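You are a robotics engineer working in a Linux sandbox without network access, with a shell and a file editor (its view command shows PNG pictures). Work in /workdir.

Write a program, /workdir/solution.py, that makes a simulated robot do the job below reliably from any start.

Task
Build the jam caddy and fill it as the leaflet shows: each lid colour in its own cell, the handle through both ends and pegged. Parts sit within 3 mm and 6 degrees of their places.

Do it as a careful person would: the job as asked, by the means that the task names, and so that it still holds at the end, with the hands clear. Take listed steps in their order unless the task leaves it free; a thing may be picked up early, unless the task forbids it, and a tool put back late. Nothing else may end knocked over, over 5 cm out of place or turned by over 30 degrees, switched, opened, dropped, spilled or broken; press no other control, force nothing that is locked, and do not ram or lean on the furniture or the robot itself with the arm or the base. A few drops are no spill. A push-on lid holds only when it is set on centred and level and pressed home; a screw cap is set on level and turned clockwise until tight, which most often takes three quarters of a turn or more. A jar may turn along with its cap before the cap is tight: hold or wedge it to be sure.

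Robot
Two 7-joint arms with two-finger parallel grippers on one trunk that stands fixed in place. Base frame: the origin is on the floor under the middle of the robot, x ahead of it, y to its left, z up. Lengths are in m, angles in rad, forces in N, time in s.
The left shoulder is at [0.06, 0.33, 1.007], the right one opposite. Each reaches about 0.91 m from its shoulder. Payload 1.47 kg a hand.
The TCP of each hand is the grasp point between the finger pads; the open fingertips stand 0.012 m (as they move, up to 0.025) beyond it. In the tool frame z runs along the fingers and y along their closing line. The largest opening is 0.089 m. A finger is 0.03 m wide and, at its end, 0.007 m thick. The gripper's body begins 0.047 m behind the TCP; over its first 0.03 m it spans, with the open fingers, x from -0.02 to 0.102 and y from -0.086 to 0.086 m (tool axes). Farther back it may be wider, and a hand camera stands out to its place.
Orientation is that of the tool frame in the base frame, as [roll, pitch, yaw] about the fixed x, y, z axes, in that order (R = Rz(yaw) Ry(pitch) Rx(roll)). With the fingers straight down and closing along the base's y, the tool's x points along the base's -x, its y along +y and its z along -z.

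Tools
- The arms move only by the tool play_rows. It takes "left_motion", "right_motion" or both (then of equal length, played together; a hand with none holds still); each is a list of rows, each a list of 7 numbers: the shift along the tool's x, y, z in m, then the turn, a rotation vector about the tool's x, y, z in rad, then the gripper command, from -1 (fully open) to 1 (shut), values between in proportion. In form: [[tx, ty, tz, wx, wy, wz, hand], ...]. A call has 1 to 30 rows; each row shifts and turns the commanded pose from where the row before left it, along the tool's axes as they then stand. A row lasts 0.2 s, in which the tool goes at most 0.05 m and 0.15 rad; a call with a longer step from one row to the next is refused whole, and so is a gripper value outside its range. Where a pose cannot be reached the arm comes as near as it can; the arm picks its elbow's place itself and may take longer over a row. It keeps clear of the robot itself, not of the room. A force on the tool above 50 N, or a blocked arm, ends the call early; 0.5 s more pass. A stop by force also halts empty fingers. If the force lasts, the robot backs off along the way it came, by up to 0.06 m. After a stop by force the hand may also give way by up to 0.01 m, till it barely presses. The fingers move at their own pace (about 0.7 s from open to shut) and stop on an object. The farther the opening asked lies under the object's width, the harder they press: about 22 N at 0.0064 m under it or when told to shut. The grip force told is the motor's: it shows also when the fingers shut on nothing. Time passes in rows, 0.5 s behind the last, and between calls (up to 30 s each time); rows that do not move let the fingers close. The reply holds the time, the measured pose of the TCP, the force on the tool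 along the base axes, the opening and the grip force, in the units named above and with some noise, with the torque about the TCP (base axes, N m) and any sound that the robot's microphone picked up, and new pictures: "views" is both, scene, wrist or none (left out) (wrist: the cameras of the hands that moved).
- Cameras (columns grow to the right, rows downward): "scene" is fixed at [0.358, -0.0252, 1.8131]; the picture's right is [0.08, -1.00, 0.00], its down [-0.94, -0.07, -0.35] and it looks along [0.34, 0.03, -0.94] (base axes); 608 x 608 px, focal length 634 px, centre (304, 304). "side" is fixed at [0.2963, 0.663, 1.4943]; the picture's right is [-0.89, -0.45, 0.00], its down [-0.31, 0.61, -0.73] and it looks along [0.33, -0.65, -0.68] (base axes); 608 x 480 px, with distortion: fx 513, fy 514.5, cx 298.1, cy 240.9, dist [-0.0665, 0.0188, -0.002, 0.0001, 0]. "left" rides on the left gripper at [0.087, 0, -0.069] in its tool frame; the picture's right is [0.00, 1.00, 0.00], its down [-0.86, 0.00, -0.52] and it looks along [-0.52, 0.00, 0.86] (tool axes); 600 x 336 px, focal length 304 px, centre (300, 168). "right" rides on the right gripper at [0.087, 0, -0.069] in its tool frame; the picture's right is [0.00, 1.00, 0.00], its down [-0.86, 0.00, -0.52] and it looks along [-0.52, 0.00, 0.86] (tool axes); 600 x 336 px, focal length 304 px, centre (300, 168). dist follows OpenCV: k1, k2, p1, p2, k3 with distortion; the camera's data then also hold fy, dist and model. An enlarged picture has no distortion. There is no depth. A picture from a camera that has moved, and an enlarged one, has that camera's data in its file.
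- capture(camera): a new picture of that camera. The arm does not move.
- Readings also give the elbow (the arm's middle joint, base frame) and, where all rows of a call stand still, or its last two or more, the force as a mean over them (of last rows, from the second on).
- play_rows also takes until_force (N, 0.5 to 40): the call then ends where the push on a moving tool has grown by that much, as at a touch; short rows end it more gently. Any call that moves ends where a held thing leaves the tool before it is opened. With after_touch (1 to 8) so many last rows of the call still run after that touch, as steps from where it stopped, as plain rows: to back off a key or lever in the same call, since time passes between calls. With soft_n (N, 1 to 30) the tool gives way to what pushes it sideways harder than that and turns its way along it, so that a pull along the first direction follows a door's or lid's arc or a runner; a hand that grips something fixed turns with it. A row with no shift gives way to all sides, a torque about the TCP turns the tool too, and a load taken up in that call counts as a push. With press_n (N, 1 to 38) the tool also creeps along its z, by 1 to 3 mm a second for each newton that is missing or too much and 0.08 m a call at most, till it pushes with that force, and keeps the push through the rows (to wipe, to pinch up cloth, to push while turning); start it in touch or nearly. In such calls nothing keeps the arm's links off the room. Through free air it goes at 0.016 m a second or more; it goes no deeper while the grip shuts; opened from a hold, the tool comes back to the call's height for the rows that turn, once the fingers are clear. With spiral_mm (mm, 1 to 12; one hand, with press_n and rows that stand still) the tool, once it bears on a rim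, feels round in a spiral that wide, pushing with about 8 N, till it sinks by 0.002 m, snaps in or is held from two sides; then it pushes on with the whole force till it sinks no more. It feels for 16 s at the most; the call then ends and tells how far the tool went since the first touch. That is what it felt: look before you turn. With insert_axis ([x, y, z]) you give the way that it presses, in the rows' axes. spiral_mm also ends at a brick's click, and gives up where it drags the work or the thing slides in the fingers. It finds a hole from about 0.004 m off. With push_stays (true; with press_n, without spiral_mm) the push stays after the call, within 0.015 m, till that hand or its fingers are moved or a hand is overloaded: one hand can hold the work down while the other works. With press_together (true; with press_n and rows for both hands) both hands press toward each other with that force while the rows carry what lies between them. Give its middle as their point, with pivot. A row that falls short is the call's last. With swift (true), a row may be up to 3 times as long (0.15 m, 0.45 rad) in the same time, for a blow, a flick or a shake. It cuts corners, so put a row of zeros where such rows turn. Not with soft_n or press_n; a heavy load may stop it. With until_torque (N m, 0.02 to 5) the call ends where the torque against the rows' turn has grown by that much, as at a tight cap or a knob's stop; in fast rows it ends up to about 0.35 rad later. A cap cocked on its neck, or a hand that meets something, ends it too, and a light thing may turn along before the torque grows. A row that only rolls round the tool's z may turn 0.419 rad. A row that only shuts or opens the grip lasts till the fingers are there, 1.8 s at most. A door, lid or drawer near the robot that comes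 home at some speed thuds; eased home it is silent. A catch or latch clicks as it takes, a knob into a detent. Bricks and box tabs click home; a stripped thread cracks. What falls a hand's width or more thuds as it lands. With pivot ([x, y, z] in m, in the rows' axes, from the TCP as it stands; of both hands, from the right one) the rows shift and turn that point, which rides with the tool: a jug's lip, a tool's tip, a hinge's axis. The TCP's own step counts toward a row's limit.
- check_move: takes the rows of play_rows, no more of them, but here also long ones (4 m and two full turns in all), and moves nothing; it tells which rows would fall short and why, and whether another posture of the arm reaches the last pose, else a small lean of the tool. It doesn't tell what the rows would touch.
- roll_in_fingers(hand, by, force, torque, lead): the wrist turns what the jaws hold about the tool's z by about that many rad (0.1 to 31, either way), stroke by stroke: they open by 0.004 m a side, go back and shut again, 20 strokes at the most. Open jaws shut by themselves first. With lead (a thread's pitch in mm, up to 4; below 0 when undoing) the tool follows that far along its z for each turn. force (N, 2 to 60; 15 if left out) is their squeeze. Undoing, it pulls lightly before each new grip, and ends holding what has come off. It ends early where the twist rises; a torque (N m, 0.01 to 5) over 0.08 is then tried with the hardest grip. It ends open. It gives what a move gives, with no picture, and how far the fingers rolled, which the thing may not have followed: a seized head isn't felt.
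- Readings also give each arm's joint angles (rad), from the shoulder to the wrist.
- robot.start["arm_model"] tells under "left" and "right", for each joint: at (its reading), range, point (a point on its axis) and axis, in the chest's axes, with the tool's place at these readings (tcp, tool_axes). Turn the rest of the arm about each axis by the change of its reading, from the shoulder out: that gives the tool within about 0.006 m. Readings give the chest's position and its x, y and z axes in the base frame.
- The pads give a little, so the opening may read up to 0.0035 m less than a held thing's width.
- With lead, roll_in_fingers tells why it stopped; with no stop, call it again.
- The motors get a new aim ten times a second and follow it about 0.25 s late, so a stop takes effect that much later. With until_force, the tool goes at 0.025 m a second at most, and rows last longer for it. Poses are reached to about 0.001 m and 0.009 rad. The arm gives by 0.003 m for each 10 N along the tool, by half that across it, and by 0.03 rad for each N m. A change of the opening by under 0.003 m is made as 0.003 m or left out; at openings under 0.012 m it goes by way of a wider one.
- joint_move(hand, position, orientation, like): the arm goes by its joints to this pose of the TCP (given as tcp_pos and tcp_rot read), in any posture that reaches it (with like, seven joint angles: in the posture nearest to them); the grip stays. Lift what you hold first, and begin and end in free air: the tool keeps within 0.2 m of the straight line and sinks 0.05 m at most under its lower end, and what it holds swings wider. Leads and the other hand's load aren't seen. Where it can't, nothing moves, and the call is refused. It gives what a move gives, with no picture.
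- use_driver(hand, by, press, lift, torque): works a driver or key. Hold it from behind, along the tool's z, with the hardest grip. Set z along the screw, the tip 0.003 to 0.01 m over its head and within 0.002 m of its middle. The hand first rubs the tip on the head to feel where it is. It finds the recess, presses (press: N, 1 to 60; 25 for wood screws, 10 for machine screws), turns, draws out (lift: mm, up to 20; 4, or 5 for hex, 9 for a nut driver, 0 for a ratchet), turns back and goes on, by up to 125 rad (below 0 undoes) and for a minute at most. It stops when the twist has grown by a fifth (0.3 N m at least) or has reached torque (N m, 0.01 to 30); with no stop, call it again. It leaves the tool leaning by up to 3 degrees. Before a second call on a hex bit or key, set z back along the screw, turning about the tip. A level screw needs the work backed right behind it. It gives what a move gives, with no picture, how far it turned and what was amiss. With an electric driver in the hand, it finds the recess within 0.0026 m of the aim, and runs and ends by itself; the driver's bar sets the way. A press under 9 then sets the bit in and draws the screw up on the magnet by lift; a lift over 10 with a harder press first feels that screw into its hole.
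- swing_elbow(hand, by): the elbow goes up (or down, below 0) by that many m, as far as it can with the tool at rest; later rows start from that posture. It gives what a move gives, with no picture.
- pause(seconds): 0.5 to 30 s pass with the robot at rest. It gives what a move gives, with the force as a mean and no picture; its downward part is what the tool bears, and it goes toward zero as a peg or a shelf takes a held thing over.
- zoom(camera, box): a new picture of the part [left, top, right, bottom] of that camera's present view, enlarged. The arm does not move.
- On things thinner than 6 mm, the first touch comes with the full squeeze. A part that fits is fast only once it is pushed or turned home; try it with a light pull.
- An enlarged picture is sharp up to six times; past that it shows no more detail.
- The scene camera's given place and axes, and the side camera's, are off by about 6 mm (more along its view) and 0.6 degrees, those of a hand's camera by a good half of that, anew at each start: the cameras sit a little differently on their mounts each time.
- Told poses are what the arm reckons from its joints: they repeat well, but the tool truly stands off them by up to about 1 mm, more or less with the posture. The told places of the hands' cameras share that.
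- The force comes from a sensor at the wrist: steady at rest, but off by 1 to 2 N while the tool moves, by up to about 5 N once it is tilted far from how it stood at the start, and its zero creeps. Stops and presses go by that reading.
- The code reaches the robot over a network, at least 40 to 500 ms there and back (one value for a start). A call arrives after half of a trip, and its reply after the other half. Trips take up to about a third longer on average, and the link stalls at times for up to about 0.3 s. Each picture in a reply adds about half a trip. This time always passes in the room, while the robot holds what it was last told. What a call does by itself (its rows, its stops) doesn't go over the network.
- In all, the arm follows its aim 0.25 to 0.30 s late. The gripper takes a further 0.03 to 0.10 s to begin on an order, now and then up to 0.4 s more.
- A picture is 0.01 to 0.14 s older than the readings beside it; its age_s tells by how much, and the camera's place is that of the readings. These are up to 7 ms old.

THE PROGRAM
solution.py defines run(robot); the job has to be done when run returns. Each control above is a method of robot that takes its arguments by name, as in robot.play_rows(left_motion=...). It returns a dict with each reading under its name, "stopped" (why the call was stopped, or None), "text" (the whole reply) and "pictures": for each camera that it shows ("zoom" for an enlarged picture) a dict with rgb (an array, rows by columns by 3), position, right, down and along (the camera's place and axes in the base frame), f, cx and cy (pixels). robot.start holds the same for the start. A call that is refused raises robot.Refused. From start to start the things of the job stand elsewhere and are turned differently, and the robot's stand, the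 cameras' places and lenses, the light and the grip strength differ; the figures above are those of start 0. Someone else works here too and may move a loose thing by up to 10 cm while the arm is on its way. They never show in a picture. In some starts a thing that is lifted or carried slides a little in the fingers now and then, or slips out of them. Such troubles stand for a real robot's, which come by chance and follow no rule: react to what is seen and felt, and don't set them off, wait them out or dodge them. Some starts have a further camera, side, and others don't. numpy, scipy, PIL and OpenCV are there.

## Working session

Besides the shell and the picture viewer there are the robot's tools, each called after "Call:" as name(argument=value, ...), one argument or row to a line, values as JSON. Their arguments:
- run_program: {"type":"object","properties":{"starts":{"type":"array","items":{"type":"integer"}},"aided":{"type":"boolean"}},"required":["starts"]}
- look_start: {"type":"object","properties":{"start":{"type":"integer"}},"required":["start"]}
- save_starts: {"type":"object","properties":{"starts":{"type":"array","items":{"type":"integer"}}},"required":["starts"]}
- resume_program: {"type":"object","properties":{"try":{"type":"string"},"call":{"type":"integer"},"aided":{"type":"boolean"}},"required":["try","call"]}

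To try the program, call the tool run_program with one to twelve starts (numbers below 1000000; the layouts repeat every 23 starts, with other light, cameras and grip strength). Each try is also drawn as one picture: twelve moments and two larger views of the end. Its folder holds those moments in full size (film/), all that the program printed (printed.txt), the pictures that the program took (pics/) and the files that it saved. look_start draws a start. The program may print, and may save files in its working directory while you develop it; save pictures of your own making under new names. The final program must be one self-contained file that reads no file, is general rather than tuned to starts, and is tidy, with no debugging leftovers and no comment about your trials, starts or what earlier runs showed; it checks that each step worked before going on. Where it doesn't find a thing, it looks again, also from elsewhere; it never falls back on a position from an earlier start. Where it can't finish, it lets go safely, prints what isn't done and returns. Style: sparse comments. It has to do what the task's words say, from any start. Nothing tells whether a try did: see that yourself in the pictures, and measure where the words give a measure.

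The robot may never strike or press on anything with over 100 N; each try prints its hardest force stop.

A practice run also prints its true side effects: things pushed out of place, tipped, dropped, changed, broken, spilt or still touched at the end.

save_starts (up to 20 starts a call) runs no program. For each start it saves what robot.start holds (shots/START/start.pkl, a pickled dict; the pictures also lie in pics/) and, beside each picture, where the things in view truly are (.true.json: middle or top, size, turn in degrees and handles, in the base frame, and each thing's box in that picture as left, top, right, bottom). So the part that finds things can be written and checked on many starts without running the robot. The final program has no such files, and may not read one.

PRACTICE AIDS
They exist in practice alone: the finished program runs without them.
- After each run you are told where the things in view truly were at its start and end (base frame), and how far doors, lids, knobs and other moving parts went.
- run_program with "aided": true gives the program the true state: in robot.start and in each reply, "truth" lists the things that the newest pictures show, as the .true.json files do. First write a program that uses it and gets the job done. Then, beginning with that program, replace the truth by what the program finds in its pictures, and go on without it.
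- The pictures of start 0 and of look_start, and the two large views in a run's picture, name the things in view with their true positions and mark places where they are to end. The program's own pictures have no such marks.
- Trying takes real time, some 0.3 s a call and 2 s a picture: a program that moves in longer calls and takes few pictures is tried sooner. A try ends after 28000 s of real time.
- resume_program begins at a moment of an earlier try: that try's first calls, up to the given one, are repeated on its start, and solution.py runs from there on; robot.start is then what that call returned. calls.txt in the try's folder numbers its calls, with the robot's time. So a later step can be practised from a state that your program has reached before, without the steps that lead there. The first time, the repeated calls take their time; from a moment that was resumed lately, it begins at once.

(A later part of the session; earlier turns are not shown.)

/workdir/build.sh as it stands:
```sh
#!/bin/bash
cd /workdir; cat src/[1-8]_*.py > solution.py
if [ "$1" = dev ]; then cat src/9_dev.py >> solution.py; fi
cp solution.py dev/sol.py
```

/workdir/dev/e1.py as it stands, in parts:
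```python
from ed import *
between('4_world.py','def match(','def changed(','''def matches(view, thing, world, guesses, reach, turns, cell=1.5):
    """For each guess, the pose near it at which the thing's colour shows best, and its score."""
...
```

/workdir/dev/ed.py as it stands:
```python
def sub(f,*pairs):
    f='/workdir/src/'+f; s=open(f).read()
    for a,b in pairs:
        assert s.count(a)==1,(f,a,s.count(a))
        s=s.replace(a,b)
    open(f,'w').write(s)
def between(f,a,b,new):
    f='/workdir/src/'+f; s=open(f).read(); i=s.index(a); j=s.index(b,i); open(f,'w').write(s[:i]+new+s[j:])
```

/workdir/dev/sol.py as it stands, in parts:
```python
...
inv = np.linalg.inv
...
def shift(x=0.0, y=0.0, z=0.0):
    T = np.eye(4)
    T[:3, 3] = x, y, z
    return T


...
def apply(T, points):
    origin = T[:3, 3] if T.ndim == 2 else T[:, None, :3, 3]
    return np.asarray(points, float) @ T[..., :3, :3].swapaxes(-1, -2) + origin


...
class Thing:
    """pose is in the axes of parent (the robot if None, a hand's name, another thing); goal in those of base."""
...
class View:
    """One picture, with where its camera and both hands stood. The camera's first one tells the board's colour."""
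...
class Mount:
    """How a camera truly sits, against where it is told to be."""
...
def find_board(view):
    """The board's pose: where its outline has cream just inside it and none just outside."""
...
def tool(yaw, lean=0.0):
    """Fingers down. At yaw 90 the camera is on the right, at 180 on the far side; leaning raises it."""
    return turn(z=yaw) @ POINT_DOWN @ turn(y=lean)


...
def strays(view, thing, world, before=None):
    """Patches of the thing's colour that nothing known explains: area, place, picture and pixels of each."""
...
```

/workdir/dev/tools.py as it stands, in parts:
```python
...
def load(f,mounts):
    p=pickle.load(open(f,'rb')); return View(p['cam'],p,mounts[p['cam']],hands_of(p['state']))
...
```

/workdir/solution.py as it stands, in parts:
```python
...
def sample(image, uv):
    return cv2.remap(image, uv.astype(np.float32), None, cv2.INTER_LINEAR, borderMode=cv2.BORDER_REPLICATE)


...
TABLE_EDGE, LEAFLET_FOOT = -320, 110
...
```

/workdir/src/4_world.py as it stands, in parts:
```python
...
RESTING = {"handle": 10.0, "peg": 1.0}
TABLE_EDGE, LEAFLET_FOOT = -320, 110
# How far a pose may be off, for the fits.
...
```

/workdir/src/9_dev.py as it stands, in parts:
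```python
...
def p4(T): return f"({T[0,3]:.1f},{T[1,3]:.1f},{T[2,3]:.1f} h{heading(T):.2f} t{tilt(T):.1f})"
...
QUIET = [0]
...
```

View /tmp/v.png

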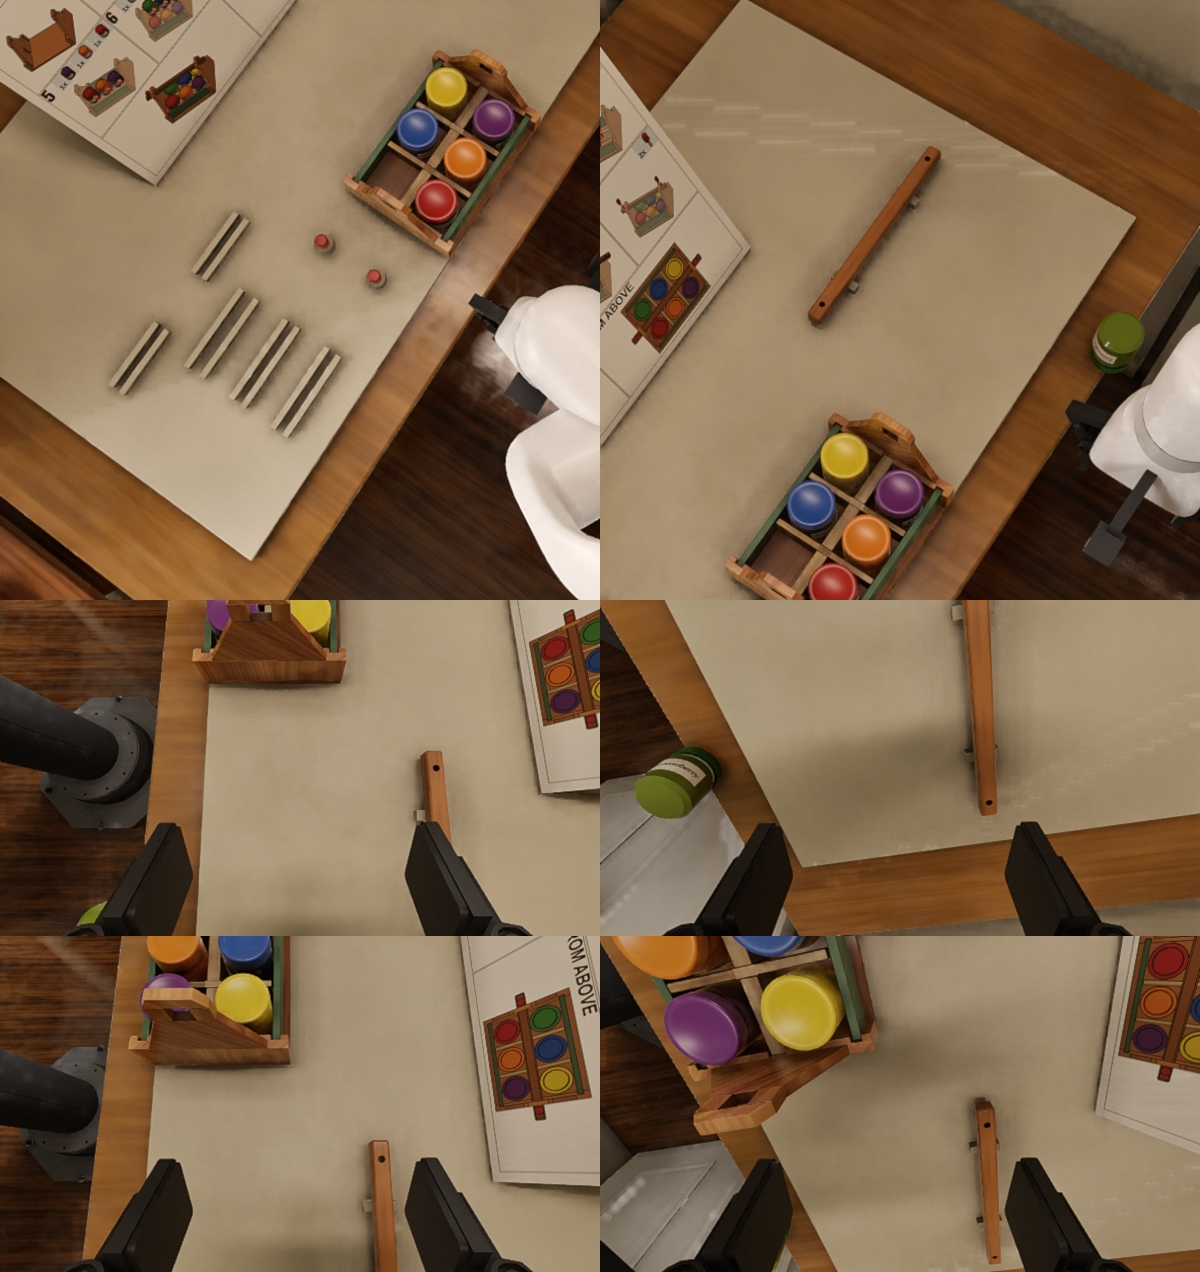

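```bash
cd /workdir && cat src/2_vision.py
```

```text
# ---------------------------------------------------------------- pictures

# Hue range and saturation range, after balancing on the cream board.
COLOURS = {
    "red": (-14, 13, 0.45, 1), "orange": (15, 40, 0.55, 1), "yellow": (46, 68, 0.42, 1),
    "green": (80, 130, 0.35, 1), "blue": (205, 245, 0.42, 1), "purple": (262, 315, 0.3, 1),
    "wood": (8, 42, 0.24, 1), "pine": (22, 56, 0.13, 0.68), "paint": (85, 175, 0.14, 1),
    "pink": (-14, 10, 0.25, 1), "brown": (8, 29, 0.15, 1), "cream": (-180, 180, 0, 0.16),
}
LIDS = ("red", "orange", "yellow", "green", "blue", "purple")
OPPONENT = np.array([[0.33, 0.33, 0.33], [1.2, -1.2, 0], [0.7, 0.7, -1.4]], np.float32).T


def sample(image, uv):
    return cv2.remap(image, uv.astype(np.float32), None, cv2.INTER_LINEAR, borderMode=cv2.BORDER_REPLICATE)


class View:
    """One picture, with where its camera and both hands stood. The camera's first one tells the board's colour."""

    def __init__(self, camera, picture, mount, hands, first=None):
        self.camera, self.mount, self.hands = camera, mount, hands
        self.rgb = np.asarray(picture["rgb"])[..., :3]
        self.told = shift(*np.asarray(picture["position"]) * 1000)
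        axes = np.array([picture["right"], picture["down"], picture["along"]]).T
        self.told[:3, :3] = Rotation.from_matrix(axes).as_matrix()
        self.f, self.centre = picture["f"], np.array([picture["cx"], picture["cy"]]) - 0.5
        self.size = np.array(self.rgb.shape[1::-1])
        self.nudge, self.maps = np.eye(4), {}
        self.small = cv2.resize(self.rgb, None, fx=0.125, fy=0.125, interpolation=cv2.INTER_AREA) + 2.0
        self.grid = np.dstack(np.meshgrid(*(np.linspace(0, 1, n) for n in self.small.shape[1::-1])))
        x, y, _ = np.moveaxis(self.ground(self.grid * self.size, BOARD_Z), 2, 0)
        shades = self.small / self.small[..., :1]
        board = (x > 500) & (x < 850) & (np.abs(y) < 520) & (self.small.mean(2) > 60)
        if first:
            self.usual, self.cream = first.usual, first.cream
        else:
            inner = board & (x > 580) & (np.abs(y) < 400)
            self.usual = self.cream = np.median(shades[inner], 0) if inner.mean() > 0.02 else (1.0, 0.89, 0.7)
        self.pale = board & (self.small[..., 0] < 252) & (np.abs(np.log(shades[..., 2] / self.usual[2])) < 0.33)
        if self.pale.mean() > 0.2:
            self.cream = np.median(shades[self.pale], 0)
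        self.gain = (np.mean(self.cream) / np.array(self.cream)).astype(np.float32)
        self.image = cv2.GaussianBlur(self.rgb.astype(np.float32), (0, 0), 0.7) * self.gain

    @cached_property
    def tones(self):
        """The picture relative to the colour that the board has at each place in it."""
        u, v = 2 * self.grid.reshape(-1, 2).T - 1
        A, logs = np.c_[u * 0 + 1, u, v, u * u, u * v, v * v], np.log(self.small * self.gain).reshape(-1, 3)
        level = np.percentile(logs, 75)
        weight = use = 1.0 * (self.pale.ravel() & (np.ptp(logs, axis=1) < 0.2))
        for spread in (0.15, 0.1, 0.06):
            field = level + A @ np.linalg.solve(A.T @ (A * weight[:, None]) + np.diag([0.3, 1, 1, 2, 2, 2]),
                                                A.T @ ((logs - level) * weight[:, None]))
            weight = use / (1 + (np.abs(logs - field).max(1) / spread) ** 2) ** 2
        field = np.exp(field).reshape(self.small.shape).astype(np.float32)
        return (self.image + 2) / cv2.resize(field, self.rgb.shape[1::-1])

    @property
    def pose(self):
        return self.told @ self.mount.pose @ self.nudge

    def project(self, points):
        c = apply(inv(self.pose), points)
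        depth = c[..., 2]
        return c[..., :2] / np.maximum(depth, 1.0)[..., None] * self.f + self.centre, depth

    def ground(self, uv, z):
        """Where the rays through these pixels meet the level z."""
        T = self.pose
        uv = (np.asarray(uv, float) - self.centre) / self.f
        rays = np.concatenate([uv, np.ones_like(uv[..., :1])], axis=-1) @ T[:3, :3].T
        return T[:3, 3] + rays * ((z - T[2, 3]) / np.minimum(rays[..., 2:], -1e-3))

    def inside(self, uv, border=2):
        return ((uv >= border) & (uv <= self.size - 1 - border)).all(-1)

    def place(self, thing):
        if thing.parent is None:
            return thing.pose
        if isinstance(thing.parent, str):
            return self.hands[thing.parent][0] @ thing.pose
        return self.place(thing.parent) @ thing.pose

    def colour(self, name):
        """How much each pixel is of that colour, from 0 to 1."""
        if name not in self.maps:
            h0, h1, s0, s1 = COLOURS[name]
            hue, sat, value = cv2.split(cv2.cvtColor(self.tones, cv2.COLOR_RGB2HSV))
            off = np.abs(wrap(hue - (h0 + h1) / 2)) - (h1 - h0) / 2
            if name == "pine":
                sat = sat + 0.15 * np.log(value)
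            self.maps[name] = (np.clip(1 - off / 6, 0, 1) * np.clip(0.5 + (sat - s0) / (0.8 * s0 + 1e-6), 0, 1)
                               * np.clip(1 - (sat - s1) / 0.1, 0, 1) * np.clip(value / 0.05 - 1, 0, 1))
        return self.maps[name]

    def outlines(self, shape, T):
        """Each solid's outline in pixels."""
        out = []
        for solid in shape.solids:
            uv, depth = self.project(apply(T, solid))
            if depth.min() > 12:
                out.append(cv2.convexHull(uv.clip(-20000, 20000).astype(np.float32))[:, 0])
        return out

    def cover(self, placed, grow=0):
        mask = np.zeros(self.rgb.shape[:2], np.uint8)
        for shape, T in placed:
            for outline in self.outlines(shape, T):
                cv2.fillConvexPoly(mask, (outline * 8).round().astype(np.int32), 1, shift=3)
        return cv2.dilate(mask, np.ones((2 * grow + 1,) * 2, np.uint8)) > 0

    def hand_shapes(self):
        return [(hand_at(opening), T) for T, opening in self.hands.values()]

    def unhidden(self, X, thing, others):
        """Which of the thing's points are in the picture, with nothing else in front."""
        uv, depth = self.project(X)
        keep, eye = self.inside(uv, 5) & (depth > 30), self.pose[:3, 3]
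        blockers = [(o.shape, self.place(o), -0.2 if o.parent is thing else 0.6) for o in others if o is not thing]
        for other, placed, margin in blockers + [(s, p, 1.2) for s, p in self.hand_shapes()]:
            back = inv(placed)
            keep[keep] = ~other.hides(apply(back, X[keep]), apply(back, eye), margin)
        return keep

    def tint(self, thing, others):
        """How much each visible sample of the thing has its colour."""
        X = apply(self.place(thing), MARKS.get(thing.kind, thing.shape).core)
        column, row = self.project(X[self.unhidden(X, thing, others)])[0].round().astype(int).T
        return self.colour(thing.colour)[row, column]

    def edges(self, thing, others):
        """The thing's edge samples that show: indices, points, pixels, normals, pixels per mm and weights."""
        shape, T = thing.shape, self.place(thing)
        eye = apply(inv(T), self.pose[:3, 3])
        rays = eye - shape.points
        rays /= norm(rays, axis=1)[:, None]
        a, b = (rays * shape.n1).sum(1), (rays * shape.n2).sum(1)
        outline = a * b < 0
        k = np.flatnonzero((outline | (shape.sharp & (a > 0.1) & (b > 0.1)))
                           & (np.abs((rays * shape.tangents).sum(1)) < 0.96))
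        k = k[~shape.hides(shape.points[k], eye, -0.2)]
        X = apply(T, shape.points[k])
        uv, depth = self.project(X)
        keep = self.unhidden(X, thing, others) & (height_over(others[0], X, 5) > 2.5)
        k, X, uv, depth = k[keep], X[keep], uv[keep], depth[keep]
        along = self.project(X + 0.1 * shape.tangents[k] @ T[:3, :3].T)[0] - uv
        normals = np.c_[-along[:, 1], along[:, 0]] / norm(along, axis=1)[:, None]
        return k, X, uv, normals, self.f / depth, np.where(outline[k], 1.0, 0.5) * shape.weight[k]

    def nearest_edge(self, uv, normals, reach):
        """Offset along each normal to the best colour step within reach (pixels), and its contrast."""
        d = span(np.ceil(reach.max()) + 1.5, 0.5)
        tangents = np.c_[normals[:, 1], -normals[:, 0]]
        profile = 0
        for side in (-1.5, 0, 1.5):
            q = (uv[:, None] + normals[:, None] * d[:, None] + side * tangents[:, None]).astype(np.float32)
            profile = profile + cv2.remap(self.image, q[..., 0], q[..., 1], cv2.INTER_CUBIC,
                                          borderMode=cv2.BORDER_REPLICATE) / 3
        step = norm((profile[:, 2:] - profile[:, :-2]) @ OPPONENT, axis=2)
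        contrast = step[:, 1:-1] / (profile[:, 2:-2].mean(2) + 25)
        peak = (step[:, 1:-1] >= step[:, 2:]) & (step[:, 1:-1] > step[:, :-2])
        d = d[2:-2]
        score = peak * np.minimum(contrast, 0.2 + 0.2 * contrast) * np.exp(-(d / reach[:, None]) ** 2)
        k, i = score.argmax(1), np.arange(len(uv))
        a, b, c = step[i, k], step[i, k + 1], step[i, k + 2]
        found = (score[i, k] > 0) & (np.abs(d[k]) < 1.5 * reach)
        return (d[k] + 0.25 * (a - c) / np.minimum(a - 2 * b + c, -1e-6)) * found, contrast[i, k] * found


class Mount:
    """How a camera truly sits, against where it is told to be."""

    def __init__(self):
        self.pose = np.eye(4)


FINE = (2.5, 2, 1.5, 1.2, 0.9, 0.7, 0.6)
COARSE = (6, 5, 4, 3) + FINE


def fit(views, used, world, free, reaches=FINE):
    """Move the free things, mounts and views until the edges of the used things match the pictures.

    free maps each of them to the spread of its six degrees of freedom, in its own axes.
    Returns, for each used thing, the share of its edge samples that match and their whole weight.
    """
    slot = {key: slice(6 * i, 6 * i + 6) for i, key in enumerate(free)}
    field = {key: "nudge" if isinstance(key, View) else "pose" for key in free}
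    first = {key: getattr(key, field[key]).copy() for key in free}
    stiffness = np.concatenate([1 / np.maximum(np.array(s, float), 1e-4) ** 2 for s in free.values()] or [[]])
    tally = {}

    def slopes(T, X, direction):
        local, pull = apply(inv(T), X), direction @ T[:3, :3]
        return np.c_[pull, np.radians(np.cross(local, pull))]

    for reach in reaches:
        rows = []
        for view, thing in itertools.product(views, used):
            k, X, uv, normals, scale, weight = view.edges(thing, world)
            if len(k) < 4:
                continue
            window = np.maximum(reach * scale, 1.5)
            offset, contrast = view.nearest_edge(uv, normals, window)
            camera = view.pose
            across = np.c_[normals, -((uv - view.centre) / view.f * normals).sum(1)] @ camera[:3, :3].T
            J = np.zeros((len(k), len(stiffness)))
            link = thing
            while isinstance(link, Thing):
                if link in slot:
                    J[:, slot[link]] = slopes(view.place(link), X, across)
                link = link.parent
            for key in (view, view.mount):
                if key in slot:
                    J[:, slot[key]] = -slopes(camera, X, across)
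            noise = 2.5 ** 2 * (0.2 ** 2 + (0.25 / scale) ** 2)
            rows.append((J, offset / scale, weight * np.clip(contrast / 0.12, 0, 1) ** 2 / noise,
                         0.45 * window / scale, contrast, weight, np.full(len(k), used.index(thing)),
                         np.maximum(0.6, 0.8 / scale)))
        if not rows:
            return {thing: (0.0, 0) for thing in used}
        J, miss, trust, width, contrast, weight, owner, allowed = (np.concatenate(c) for c in zip(*rows))
        delta = np.zeros(len(stiffness))
        if free:
            drift = np.concatenate([untwist(inv(first[key]) @ getattr(key, field[key])) for key in free])
            for _ in range(6):
                w = trust / (1 + ((miss - J @ delta) / width) ** 2) ** 2
                delta = np.linalg.solve(J.T @ (J * w[:, None]) + np.diag(stiffness),
                                        J.T @ (w * miss) - stiffness * drift)
            for key in free:
                setattr(key, field[key], getattr(key, field[key]) @ twist(delta[slot[key]]))
        good = (np.abs(miss - J @ delta) < allowed) & (contrast > 0.05)
        for i, thing in enumerate(used):
            total = weight[owner == i].sum()
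            tally[thing] = (weight[good & (owner == i)].sum() / max(total, 1e-6), total)
    return tally


def plainest(views, thing, world, poses):
    """The one of these poses, all near the thing's own in attitude, at which its edges show best."""
    score = np.zeros(len(poses))
    for view in views:
        k, _, _, normals, scale, weight = view.edges(thing, world)
        every = slice(None, None, 1 + len(k) // 300)
        k, side, weight = k[every], (normals * np.maximum(scale, 1)[:, None])[every], weight[every] * every.step
        for i in range(0, len(poses) if len(k) else 0, 1000):
            placed = view.place(thing) @ inv(thing.pose) @ poses[i:i + 1000]
            uv = view.project(apply(placed, thing.shape.points[k]))[0]
            a, b = (sample(view.image, uv + s * side) for s in BOTH)
            contrast = norm((a - b) @ OPPONENT, axis=2) / ((a + b).mean(2) / 2 + 25)
            score[i:i + 1000] += np.minimum(contrast, 0.2) @ weight
    return poses[score.argmax()]


def scan(views, thing, world, *ranges):
    """The thing's pose, shifted and turned about its middle over these six ranges, whose edges show best."""
    moves = twist(np.array(list(itertools.product(*(np.atleast_1d(r) for r in ranges))), float))
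    return plainest(views, thing, world, thing.pose @ about(thing.shape.middle, moves))


def tinted(views, thing, world):
    tint = np.concatenate([view.tint(thing, world) for view in views])
    return tint.sum() / (len(tint) + 2)


def settle(views, thing, world, starts, spread):
    """Fit one thing from each start and keep the best. Returns the shares of its edges and colour that show."""
    results = []
    for thing.pose, reaches in starts:
        share, weight = fit(views, [thing], world, {thing: spread}, reaches)[thing]
        results.append((share * weight / (weight + 1), tinted(views, thing, world), thing.pose))
    share, tint, thing.pose = max(results, key=lambda r: r[0] + (1 if thing.kind == "peg" else 0.3) * r[1])
    return share, tint


def spot(view, shape, like, known, guess, reach, turns=(0,), cell=1.5):
    """Slide and turn the shape's outline over a colour map, near the guess.

    like is the map; known marks the pixels that count. Returns the score and pose of each peak, best first.
    """
    middle = apply(guess, shape.middle)
    level = middle[2]
    candidates = []
    for angle in turns:
        T = about(middle, turn(z=angle)) @ guess
        candidates.append((T, [(view.ground(o, level)[:, :2] - middle[:2]) / cell for o in view.outlines(shape, T)]))
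    if not all(outlines for _, outlines in candidates):
        return [(0.0, guess)]
    band = max(2, int(round(min(5.0, shape.radius / 5) / cell)))
    half = int(min(np.abs(np.vstack([o for _, outlines in candidates for o in outlines])).max(), 400)) + band + 2
    slide = int(np.ceil(reach / cell))
    axis = np.arange(-half - slide, half + slide + 1) * cell
    X, Y = np.meshgrid(middle[0] + axis, middle[1] + axis)
    uv, depth = view.project(np.dstack([X, Y, np.full(X.shape, level)]))
    uv = uv.astype(np.float32)
    counts = cv2.remap(known.astype(np.float32), uv[..., 0], uv[..., 1], cv2.INTER_LINEAR) * (depth > 1)
    like = cv2.remap(like, uv[..., 0], uv[..., 1], cv2.INTER_LINEAR) * counts
    scores = []
    for _, outlines in candidates:
        body = np.zeros((2 * half + 1,) * 2, np.uint8)
        for outline in outlines:
            cv2.fillConvexPoly(body, ((outline + half) * 16).round().astype(np.int32), 1, shift=4)
        ring = cv2.dilate(body, cv2.getStructuringElement(cv2.MORPH_ELLIPSE, (2 * band + 1,) * 2)) - body
        score = 0
        for mask, sign in ((body, 1), (ring, -1)):
            hit, seen = (cv2.matchTemplate(m, mask.astype(np.float32), cv2.TM_CCORR) for m in (like, counts))
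            score = score + sign * hit / (0.85 * seen + 0.15 * mask.sum())
        scores.append(score)
    best, which = np.max(scores, axis=0), np.argmax(scores, axis=0)
    peaks = np.argwhere((best > 0.1) & (best == cv2.dilate(best, np.ones((int(40 / cell) | 1,) * 2))))
    found = [(best[y, x], shift((x - slide) * cell, (y - slide) * cell) @ candidates[which[y, x]][0]) for y, x in peaks]
    return sorted(found, key=lambda peak: -peak[0]) or [(0.0, guess)]


def find_board(view):
    """The board's pose: where its outline has cream just inside it and none just outside."""
    pose, rim = shift(790, 0, BOARD_Z), SHAPES["board"].points[SHAPES["board"].points[:, 2] == 0]
    for reach, step, angle in ((150, 10, 8), (15, 3, 2), (4, 1, 0.5)):
        moves = itertools.product(span(reach, step), span(reach, step), span(angle, angle / 8))
        poses = pose @ twist([(x, y, 0, 0, 0, yaw) for x, y, yaw in moves])
        inner, outer = (view.project(apply(poses, rim * np.r_[1 - s * (step + 1) / BOARD_HALF, 1]))[0] for s in BOTH)
        pose = poses[(sample(view.colour("cream"), inner) - sample(view.colour("cream"), outer)).sum(1).argmax()]
    return pose


def blobs(like, least):
    """Centre, area and pixels of each patch of a colour map."""
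    count, labels, stats, centres = cv2.connectedComponentsWithStats((like > 0.5).astype(np.uint8))
    order = [i for i in np.argsort(-stats[:, 4]) if i and stats[i, 4] >= least]
    return [(centres[i], stats[i, 4], np.argwhere(labels == i)[:, ::-1]) for i in order[:12]]


def read_plan(view, axes):
    """The lid colours of the leaflet's view from above: {(row, column): colour}, rows from near, columns from right."""
    discs = {c: [(p, a) for p, a, _ in blobs(view.colour(c), 12)] for c in LIDS if c != "orange"}
    cells = list(itertools.product(range(2), range(3)))
    for anchor, area in discs["blue"]:
        size = np.sqrt(area)
        picks = {}
        for colour, found in discs.items():
            near = [(a, tuple(p)) for p, a in found if norm(p - anchor) < 5.5 * size and 0.35 < a / area < 3]
            if near:
                picks[colour] = max(near)[1]
        if len(picks) < len(discs):
            continue
        P = apply(inv(axes), view.ground(list(picks.values()), BOARD_Z + 30))[:, :2]
        for layout in itertools.permutations(cells, len(picks)):
            A = np.c_[np.array(layout), np.ones(len(layout))]
            (row, column, _), *_ = solution = np.linalg.lstsq(A, P, rcond=None)
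            if (row[0] > 1.5 * abs(row[1]) and column[1] > 1.5 * abs(column[0])
                    and np.abs(A @ solution[0] - P).max() < 0.15 * column[1]):
                plan = dict(zip(layout, picks))
                return {cell: plan.get(cell, "orange") for cell in cells}
    return None
```

```bash
cd /workdir && sed -n 1,64p src/9_dev.py | cut -c1-230; ls runs/051_start2007/pics | grep zoom.png | head -14 | tr '\n' ' '; cat dev/resume.json | head -c 300
```

```text
# ================= dev hooks =================
import pickle, re, sys, time, copy, traceback
np.set_printoptions(precision=2, suppress=True, linewidth=200)
LOG = open("log.txt", "w", buffering=1) if not sys.modules.get("tools") else sys.stdout
TXT = open("texts.txt", "w", buffering=1) if not sys.modules.get("tools") else None
N = {"call": 0, "fit": 0, "view": 0, "t0": time.time()}
def log(*a): print(*a, file=LOG)
def p4(T): return f"({T[0,3]:.1f},{T[1,3]:.1f},{T[2,3]:.1f} h{heading(T):.2f} t{tilt(T):.1f})"
_call = Rig.call
def call(self, name, **k):
    r = _call(self, name, **k); N["call"] += 1
    if name not in ("capture", "zoom"):
        h = self.hands[k.get("hand") or ("left" if "left_motion" in k else "right")]
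        snd = [l for l in r["text"].split("\n") if re.match(r"\s*(sound|heard|micro|note|warn)", l, re.I)]
        log(f"  #{N['call']} {name[:5]} {h.side[0]} {p4(h.pose)} w{h.opening:.1f} F{h.force} sp{h.spare_reach(h.pose):.0f} j7 {h.joints[6]:.1f} ey{h.elbow[1]:.0f}",
            k.get("until_force", ""), (r["stopped"] or "")[:75], r.get("heard") or "")
        N["text"] = r["text"]; TXT.write(f"#{N['call']} {sorted(set(r) - set(self.robot.start))} {r['text']}\n")
    return r
Rig.call = call
_look = Rig.look
def look(self, *a, **k):
    v = _look(self, *a, **k); N["view"] += 1; v.id = N["view"]; return v
Rig.look = look
def strip(v):
    return dict(camera=v.camera, rgb=cv2.imencode(".png", v.rgb)[1], told=v.told, f=v.f, centre=v.centre, hands=v.hands, cream=v.cream, mount=v.mount.pose, nudge=v.nudge)
def dump(name, views, world, **more):
    idx = {id(t): i for i, t in enumerate(world)}
    W = [(t.kind, t.pose, t.colour, idx.get(id(t.parent), t.parent) if isinstance(t.parent, Thing) else t.parent, [k for k, s in HOLDERS.items() if s is t.shape]) for t in world]
    pickle.dump(dict(views=[strip(v) for v in views], world=W, **more), open(name + ".pkl", "wb"))
_fit = fit
QUIET = [0]
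def fit(views, used, world, free, reaches=FINE):
    if QUIET[0]: return _fit(views, used, world, free, reaches)
    N["fit"] += 1; before = {t: t.pose for t in used}
    dump(f"fit{N['fit']:03d}", views, world, used=[world.index(t) for t in used if t in world], reaches=reaches,
         free=[(("thing", world.index(k)) if isinstance(k, Thing) else ("view", views.index(k)) if isinstance(k, View) else ("mount", [v.camera for v in views if v.mount is k][0]), s) for k, s in free.items()])
    out = _fit(views, used, world, free, reaches)
    log(f" fit{N['fit']}", *[f"{t.name} {out[t][0]:.2f}/{out[t][1]} d{untwist(inv(before[t]) @ t.pose)}" for t in used],
        *[f"mount {untwist(k.pose)}" for k in free if isinstance(k, Mount)], "nudge", *[f"{norm(k.nudge[:3,3]):.2f}" for k in free if isinstance(k, View)])
    return out
_settle = settle
def settle(views, thing, world, starts, spread):
    QUIET[0] += 1; b = starts[0][0]
    try: r = _settle(views, thing, world, starts, spread)
    finally: QUIET[0] -= 1
    N["settled"] = r
    if apart(thing.shape, b, thing.pose) > 1.5 and not N.get("sighting"): log(f" settle {thing.name} {r[0]:.2f} {r[1]:.2f} d{untwist(inv(b) @ thing.pose)}")
    return r
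_sight = sight
def sight(view, thing, world, reach=0):
    if view.camera != "scene": dump(f"sight{view.id:03d}", [view], world, used=[world.index(thing)])
    N["sighting"] = 1; b = thing.pose; ok = _sight(view, thing, world, reach); N["sighting"] = 0
    log(f" sight{getattr(view, 'id', 0)} {thing.name} r{reach} {bool(ok)} {N['settled'][0]:.2f} {N['settled'][1]:.2f} {p4(thing.pose)} moved {apart(thing.shape, b, thing.pose):.1f}"); return ok
_search = search
def search(views, thing, world):
    if thing.kind in ("frame", "handle") and TXT: dump(f"search_{thing.kind}", views, world, truth=N.get("truth"), start=N.get("truth0"))
    return _search(views, thing, world)
_register = register
def register(views, frame, world):
    if TXT: dump(f"register{views[0].id:03d}", views, world, used=[world.index(frame)])
    QUIET[0] += 1
    try: ok = _register(views, frame, world); r = _fit(views, [frame], world, {}, (0.6,))[frame]
005_zoom.png 006_zoom.png 007_zoom.png 008_zoom.png 067_zoom.png 070_zoom.png 071_zoom.png 072_zoom.png 089_zoom.png 090_zoom.png 094_zoom.png 095_zoom.png 107_zoom.png 108_zoom.png {"1008": ["/workdir/runs/046_start1008", "sight070", 440.3, [5,6,7,8,9,10,11,12,13]]}
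```

```bash
cd /workdir && ./build.sh dev >/dev/null && cp keep/solution_051.py solution.py && cat > dev/t111.py <<'E'
from tools import *
import sol,json,glob; sol.QUIET[0]=9; sol.log=lambda *a:None
D='/workdir/runs/051_start2007/pics/'
def V(n,first=None):
    p=json.load(open(D+n+'.json')); p['rgb']=cv2.imread(D+n+'.png')[...,::-1].copy()
    P={s:(shift(400,150*g,850)@tool(180-90*g),89) for s,g in (('left',1),('right',-1))}
    return View('scene',p,Mount(),P,first)
import os
first=V([f for f in sorted(os.listdir(D)) if 'scene.png' in f][0][:-4])
board=Thing('board',find_board(first)); print(sol.p4(board.pose))
jar=Thing('jar',np.eye(4),'green')
now,before=V('773_zoom',first),V('072_zoom',first)
print(now.centre,before.centre)
for edge in (-320,-400):
    sol.TABLE_EDGE=edge
    print(edge,[(round(a),apply(inv(board.pose),p).round()) for a,p,_,_ in strays(now,jar,[board],before)])
E
cd dev && python3 t111.py
```

```text
(797.0,21.9,731.0 h0.87 t0.0)
[277.9 508.9] [478.3 128.7]
-320 []
-400 [(247, array([-321., -293.,   20.]))]
```

```bash
cd /workdir && python3 - <<'E'
import sys; sys.path.insert(0,'dev')
from ed import *
sub('4_world.py',('TABLE_EDGE, LEAFLET_FOOT = -320, 110','TABLE_EDGE, LEAFLET_FOOT = -365, 110'))
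E
cat dev/mkdrops.py; cat dev/drops.050.json | head -c 900; echo; sed -n '/drops.json/,$p' src/9_dev.py | cut -c1-220 | head -70
```

```text
"""mkdrops.py 'start:part@row,part@row/skip,skip' ...   parts: 0,1 slats 2 long 3,4 short 5-10 jars 11 handle 12,13 pegs"""
import sys,json,pickle,glob,os
keys={}
for f in glob.glob('/workdir/shots/*/start.pkl'):
    s=pickle.load(open(f,'rb')); keys[f.split('/')[-2]]=list(s['left_tcp_pos'])+list(s['right_tcp_pos'])
plans={}
for a in sys.argv[1:]:
    n,r=a.split(':'); d,_,sk=r.partition('/')
    skip=[]
    for x in filter(None,sk.split(',')):
        lo,_,hi=x.partition('-'); skip+=range(int(lo),int(hi or lo)+1)
    plans[n]=dict(drop={x.split('@')[0]:int(x.split('@')[1]) for x in d.split(',') if '@' in x},skip=skip,shove={x.split('>')[0]:[float(v) for v in x.split('>')[1].split('_')] for x in d.split(',') if '>' in x})
json.dump(dict(keys=keys,plans=plans),open('/workdir/dev/drops.json','w'))
print(len(keys),len({tuple(v) for v in keys.values()}))
{"keys": {"3": [0.3848, 0.071, 1.0862, 0.4567, -0.3613, 1.0642], "245": [0.4435, 0.1308, 1.0207, 0.4362, -0.2924, 1.0103], "239": [0.3894, 0.0413, 1.0958, 0.474, -0.4071, 1.0189], "39": [0.4421, 0.1383, 1.0302, 0.3624, -0.1486, 1.0816], "23": [0.4818, 0.6287, 1.0358, 0.4015, -0.2832, 1.0535], "230": [0.45, 0.1082, 1.0462, 0.3967, -0.2389, 1.071], "33": [0.3888, 0.0475, 1.0646, 0.3989, -0.2351, 1.0685], "233": [0.3966, 0.5482, 1.0914, 0.4023, -0.2286, 1.0967], "8": [0.461, 0.0423, 1.0068, 0.4121, -0.3397, 1.0643], "231": [0.4405, 0.1416, 1.0566, 0.4405, -0.3021, 0.9996], "42": [0.4428, 0.1356, 1.0572, 0.421, -0.1936, 1.0118], "5": [0.3771, 0.1047, 1.0899, 0.4058, -0.2225, 1.0859], "17": [0.3893, 0.0426, 1.065, 0.3849, -0.3258, 1.0965], "35": [0.3955, 0.5491, 1.0564, 0.4105, -0.2144, 1.0957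], "26": [0.4488, 0.1127, 0.992, 0.407, -0.22, 1.045], "27": [0.4477, 0.1192, 1.0122, 0.3732, -0.2724
    if os.path.exists("/workdir/dev/drops.json") and not sys.modules.get("tools"):
        D = json.load(open("/workdir/dev/drops.json")); key = np.round(robot.start["left_tcp_pos"], 3)
        n = min(D["keys"], key=lambda k: norm(np.array(D["keys"][k]) - np.r_[robot.start["left_tcp_pos"], robot.start["right_tcp_pos"]]))
        PLAN.update(D["plans"].get(n, {})); log("PLAN", n, PLAN)
    if os.path.exists("/workdir/dev/options.json") and not sys.modules.get("tools"):
        PLAN.update(json.load(open("/workdir/dev/options.json"))); log("OPTIONS", PLAN)
Job.__init__ = init
_play = Hand.play
def play(self, steps, guard=None):
    job = N["job"]; t = self.load
    i = str(job.parts.index(t)) if t in job.parts else None
    if i in PLAN.get("drop", {}) and not guard and np.abs(steps).max() > 0:
        left = PLAN["drop"][i]
        if left >= len(steps): PLAN["drop"][i] = left - len(steps)
        else:
            del PLAN["drop"][i]; wide = float(np.clip(1 - 2 * (self.opening + 10) / OPEN, -1, 1))
            rows = [[*map(float, s[:3] / 1000), *map(float, np.radians(s[3:])), self.command if k < left else wide] for k, s in enumerate(list(steps[:left + 2]) + [np.zeros(6)])]
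            self.rig.call("play_rows", **{f"{self.side}_motion": rows[-30:]}); self.command = wide
            self.aim, self.load = self.pose, None
            log("DROP", t.name, p4(job.place(t))); raise Trouble(f"the {t.name} has slipped from the fingers")
    return _play(self, steps, guard)
Hand.play = play
_call2 = Rig.call
def call2(self, name, **k):
    r = _call2(self, name, **k)
    if r.get("truth"): N["truth"] = r["truth"]
    return r
Rig.call = call2
_insist2 = Job.insist
def insist2(self, step, *a):
    if a and PLAN:
        i = self.parts.index(a[0])
        if N.get('gaveup') and PLAN.get('stop'): return
        if i in PLAN.get("skip", []) or (a[0].base is not self.frame and a[0].base not in self.done): return log("SKIP", a[0].name)
        try: return _insist2(self, step, *a)
        except Exception as e:
            log("GAVEUP", a[0].name, e); N["gaveup"] = 1; print("GAVEUP", a[0].name, e)
            try: self.finish()
            except Exception as e: log("finish failed", e)
    else: return _insist2(self, step, *a)
Job.insist = insist2
_run = Job.run
def run2(self):
    if os.path.exists("/workdir/dev/prepare_only"):
        try: self.insist(self.prepare)
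        except Exception as e: print("FAILED", e); log(traceback.format_exc()[-900:])
        return
    return _run(self)
Job.run = run2
_find = Job.find_parts
def find2(self):
    r = _find(self)
    T = N.get("truth0") or []; T = T.get("things", T) if isinstance(T, dict) else T
    log("PARTS board", p4(self.board.pose), "frame", p4(self.frame.pose), [(t["name"], t.get("centre")) for t in T if "caddy" in t["name"] or "frame" in t["name"]][:1], " ".join(f"{t.name[:3]}({t.pose[0,3]-self.board.pos
    return r
Job.find_parts = find2
_review = Job.review
def review2(self, peg):
    r = _review(self, peg)
    if peg is self.parts[-1] and PLAN.get("again", 0) > 0:
        PLAN["again"] -= 1
        for p in self.parts[-2:]:
            T = N.get("truth") or []; T = T.get("things", T) if isinstance(T, dict) else T
            log("AGAIN", [(t["name"], t.get("centre")) for t in T if t["name"][:3] in ("peg", "han", "cad")])
            self.done.remove(p); self.attach(p, None)
            def again(p):
                if p in self.world and p.parent is None and self.misfit(p)[0] < IN_PLACE: 
                    hand = self.take(p); self.park(hand)
                self.set_in(p)
            self.insist(again, p)
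```

Call:
save_starts(
  starts=[2007,311,312,313,314,315,316,317,318,319,320,321],
)

```text
shots/2007: start.pkl, pics/000_scene.true.json, pics/000_right.true.json, pics/000_left.true.json, pics/000_side.true.json
shots/311: start.pkl, pics/000_scene.true.json, pics/000_right.true.json, pics/000_left.true.json, pics/000_side.true.json
shots/312: start.pkl, pics/000_scene.true.json, pics/000_right.true.json, pics/000_left.true.json, pics/000_side.true.json
shots/313: start.pkl, pics/000_scene.true.json, pics/000_right.true.json, pics/000_left.true.json, pics/000_side.true.json
shots/314: start.pkl, pics/000_scene.true.json, pics/000_right.true.json, pics/000_left.true.json, pics/000_side.true.json
shots/315: start.pkl, pics/000_scene.true.json, pics/000_right.true.json, pics/000_left.true.json, pics/000_side.true.json
shots/316: start.pkl, pics/000_scene.true.json, pics/000_right.true.json, pics/000_left.true.json, pics/000_side.true.json
shots/317: start.pkl, pics/000_scene.true.json, pics/000_right.true.json, pics/000_left.true.json, pics/000_side.true.json
shots/318: start.pkl, pics/000_scene.true.json, pics/000_right.true.json, pics/000_left.true.json, pics/000_side.true.json
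shots/319: start.pkl, pics/000_scene.true.json, pics/000_right.true.json, pics/000_left.true.json, pics/000_side.true.json
shots/320: start.pkl, pics/000_scene.true.json, pics/000_right.true.json, pics/000_left.true.json, pics/000_side.true.json
shots/321: start.pkl, pics/000_scene.true.json, pics/000_right.true.json, pics/000_left.true.json, pics/000_side.true.json
```

```bash
cd /workdir && python3 - <<'E' > /tmp/args
import random
random.seed(52); out=[]
for n in range(311,322):
    ps=[random.choice([0,1,2,3,4])]+random.sample(range(5,11),2)+[random.choice([12,13,12,13,11])]
    out.append(f"{n}:"+",".join(f"{p}@{random.randint(3,16)}" for p in ps))
print(" ".join(out))
E
cat /tmp/args; python3 dev/mkdrops.py $(cat /tmp/args) && ./build.sh dev
tail -3 solution.py
```

```text
311:2@16,5@8,9@9,13@3 312:1@8,6@10,8@13,13@3 313:0@3,9@6,8@4,13@5 314:1@10,8@15,6@10,12@9 315:0@4,5@12,9@9,13@13 316:2@9,9@11,6@13,13@11 317:1@5,7@15,5@14,12@9 318:4@3,10@6,8@3,11@6 319:4@5,8@14,10@4,13@15 320:1@6,5@7,6@6,11@11 321:4@5,8@14,5@14,11@15
84 84
    return _fetch7(self, thing)
Job.fetch = fetch7
ATTEMPTS = 4
```

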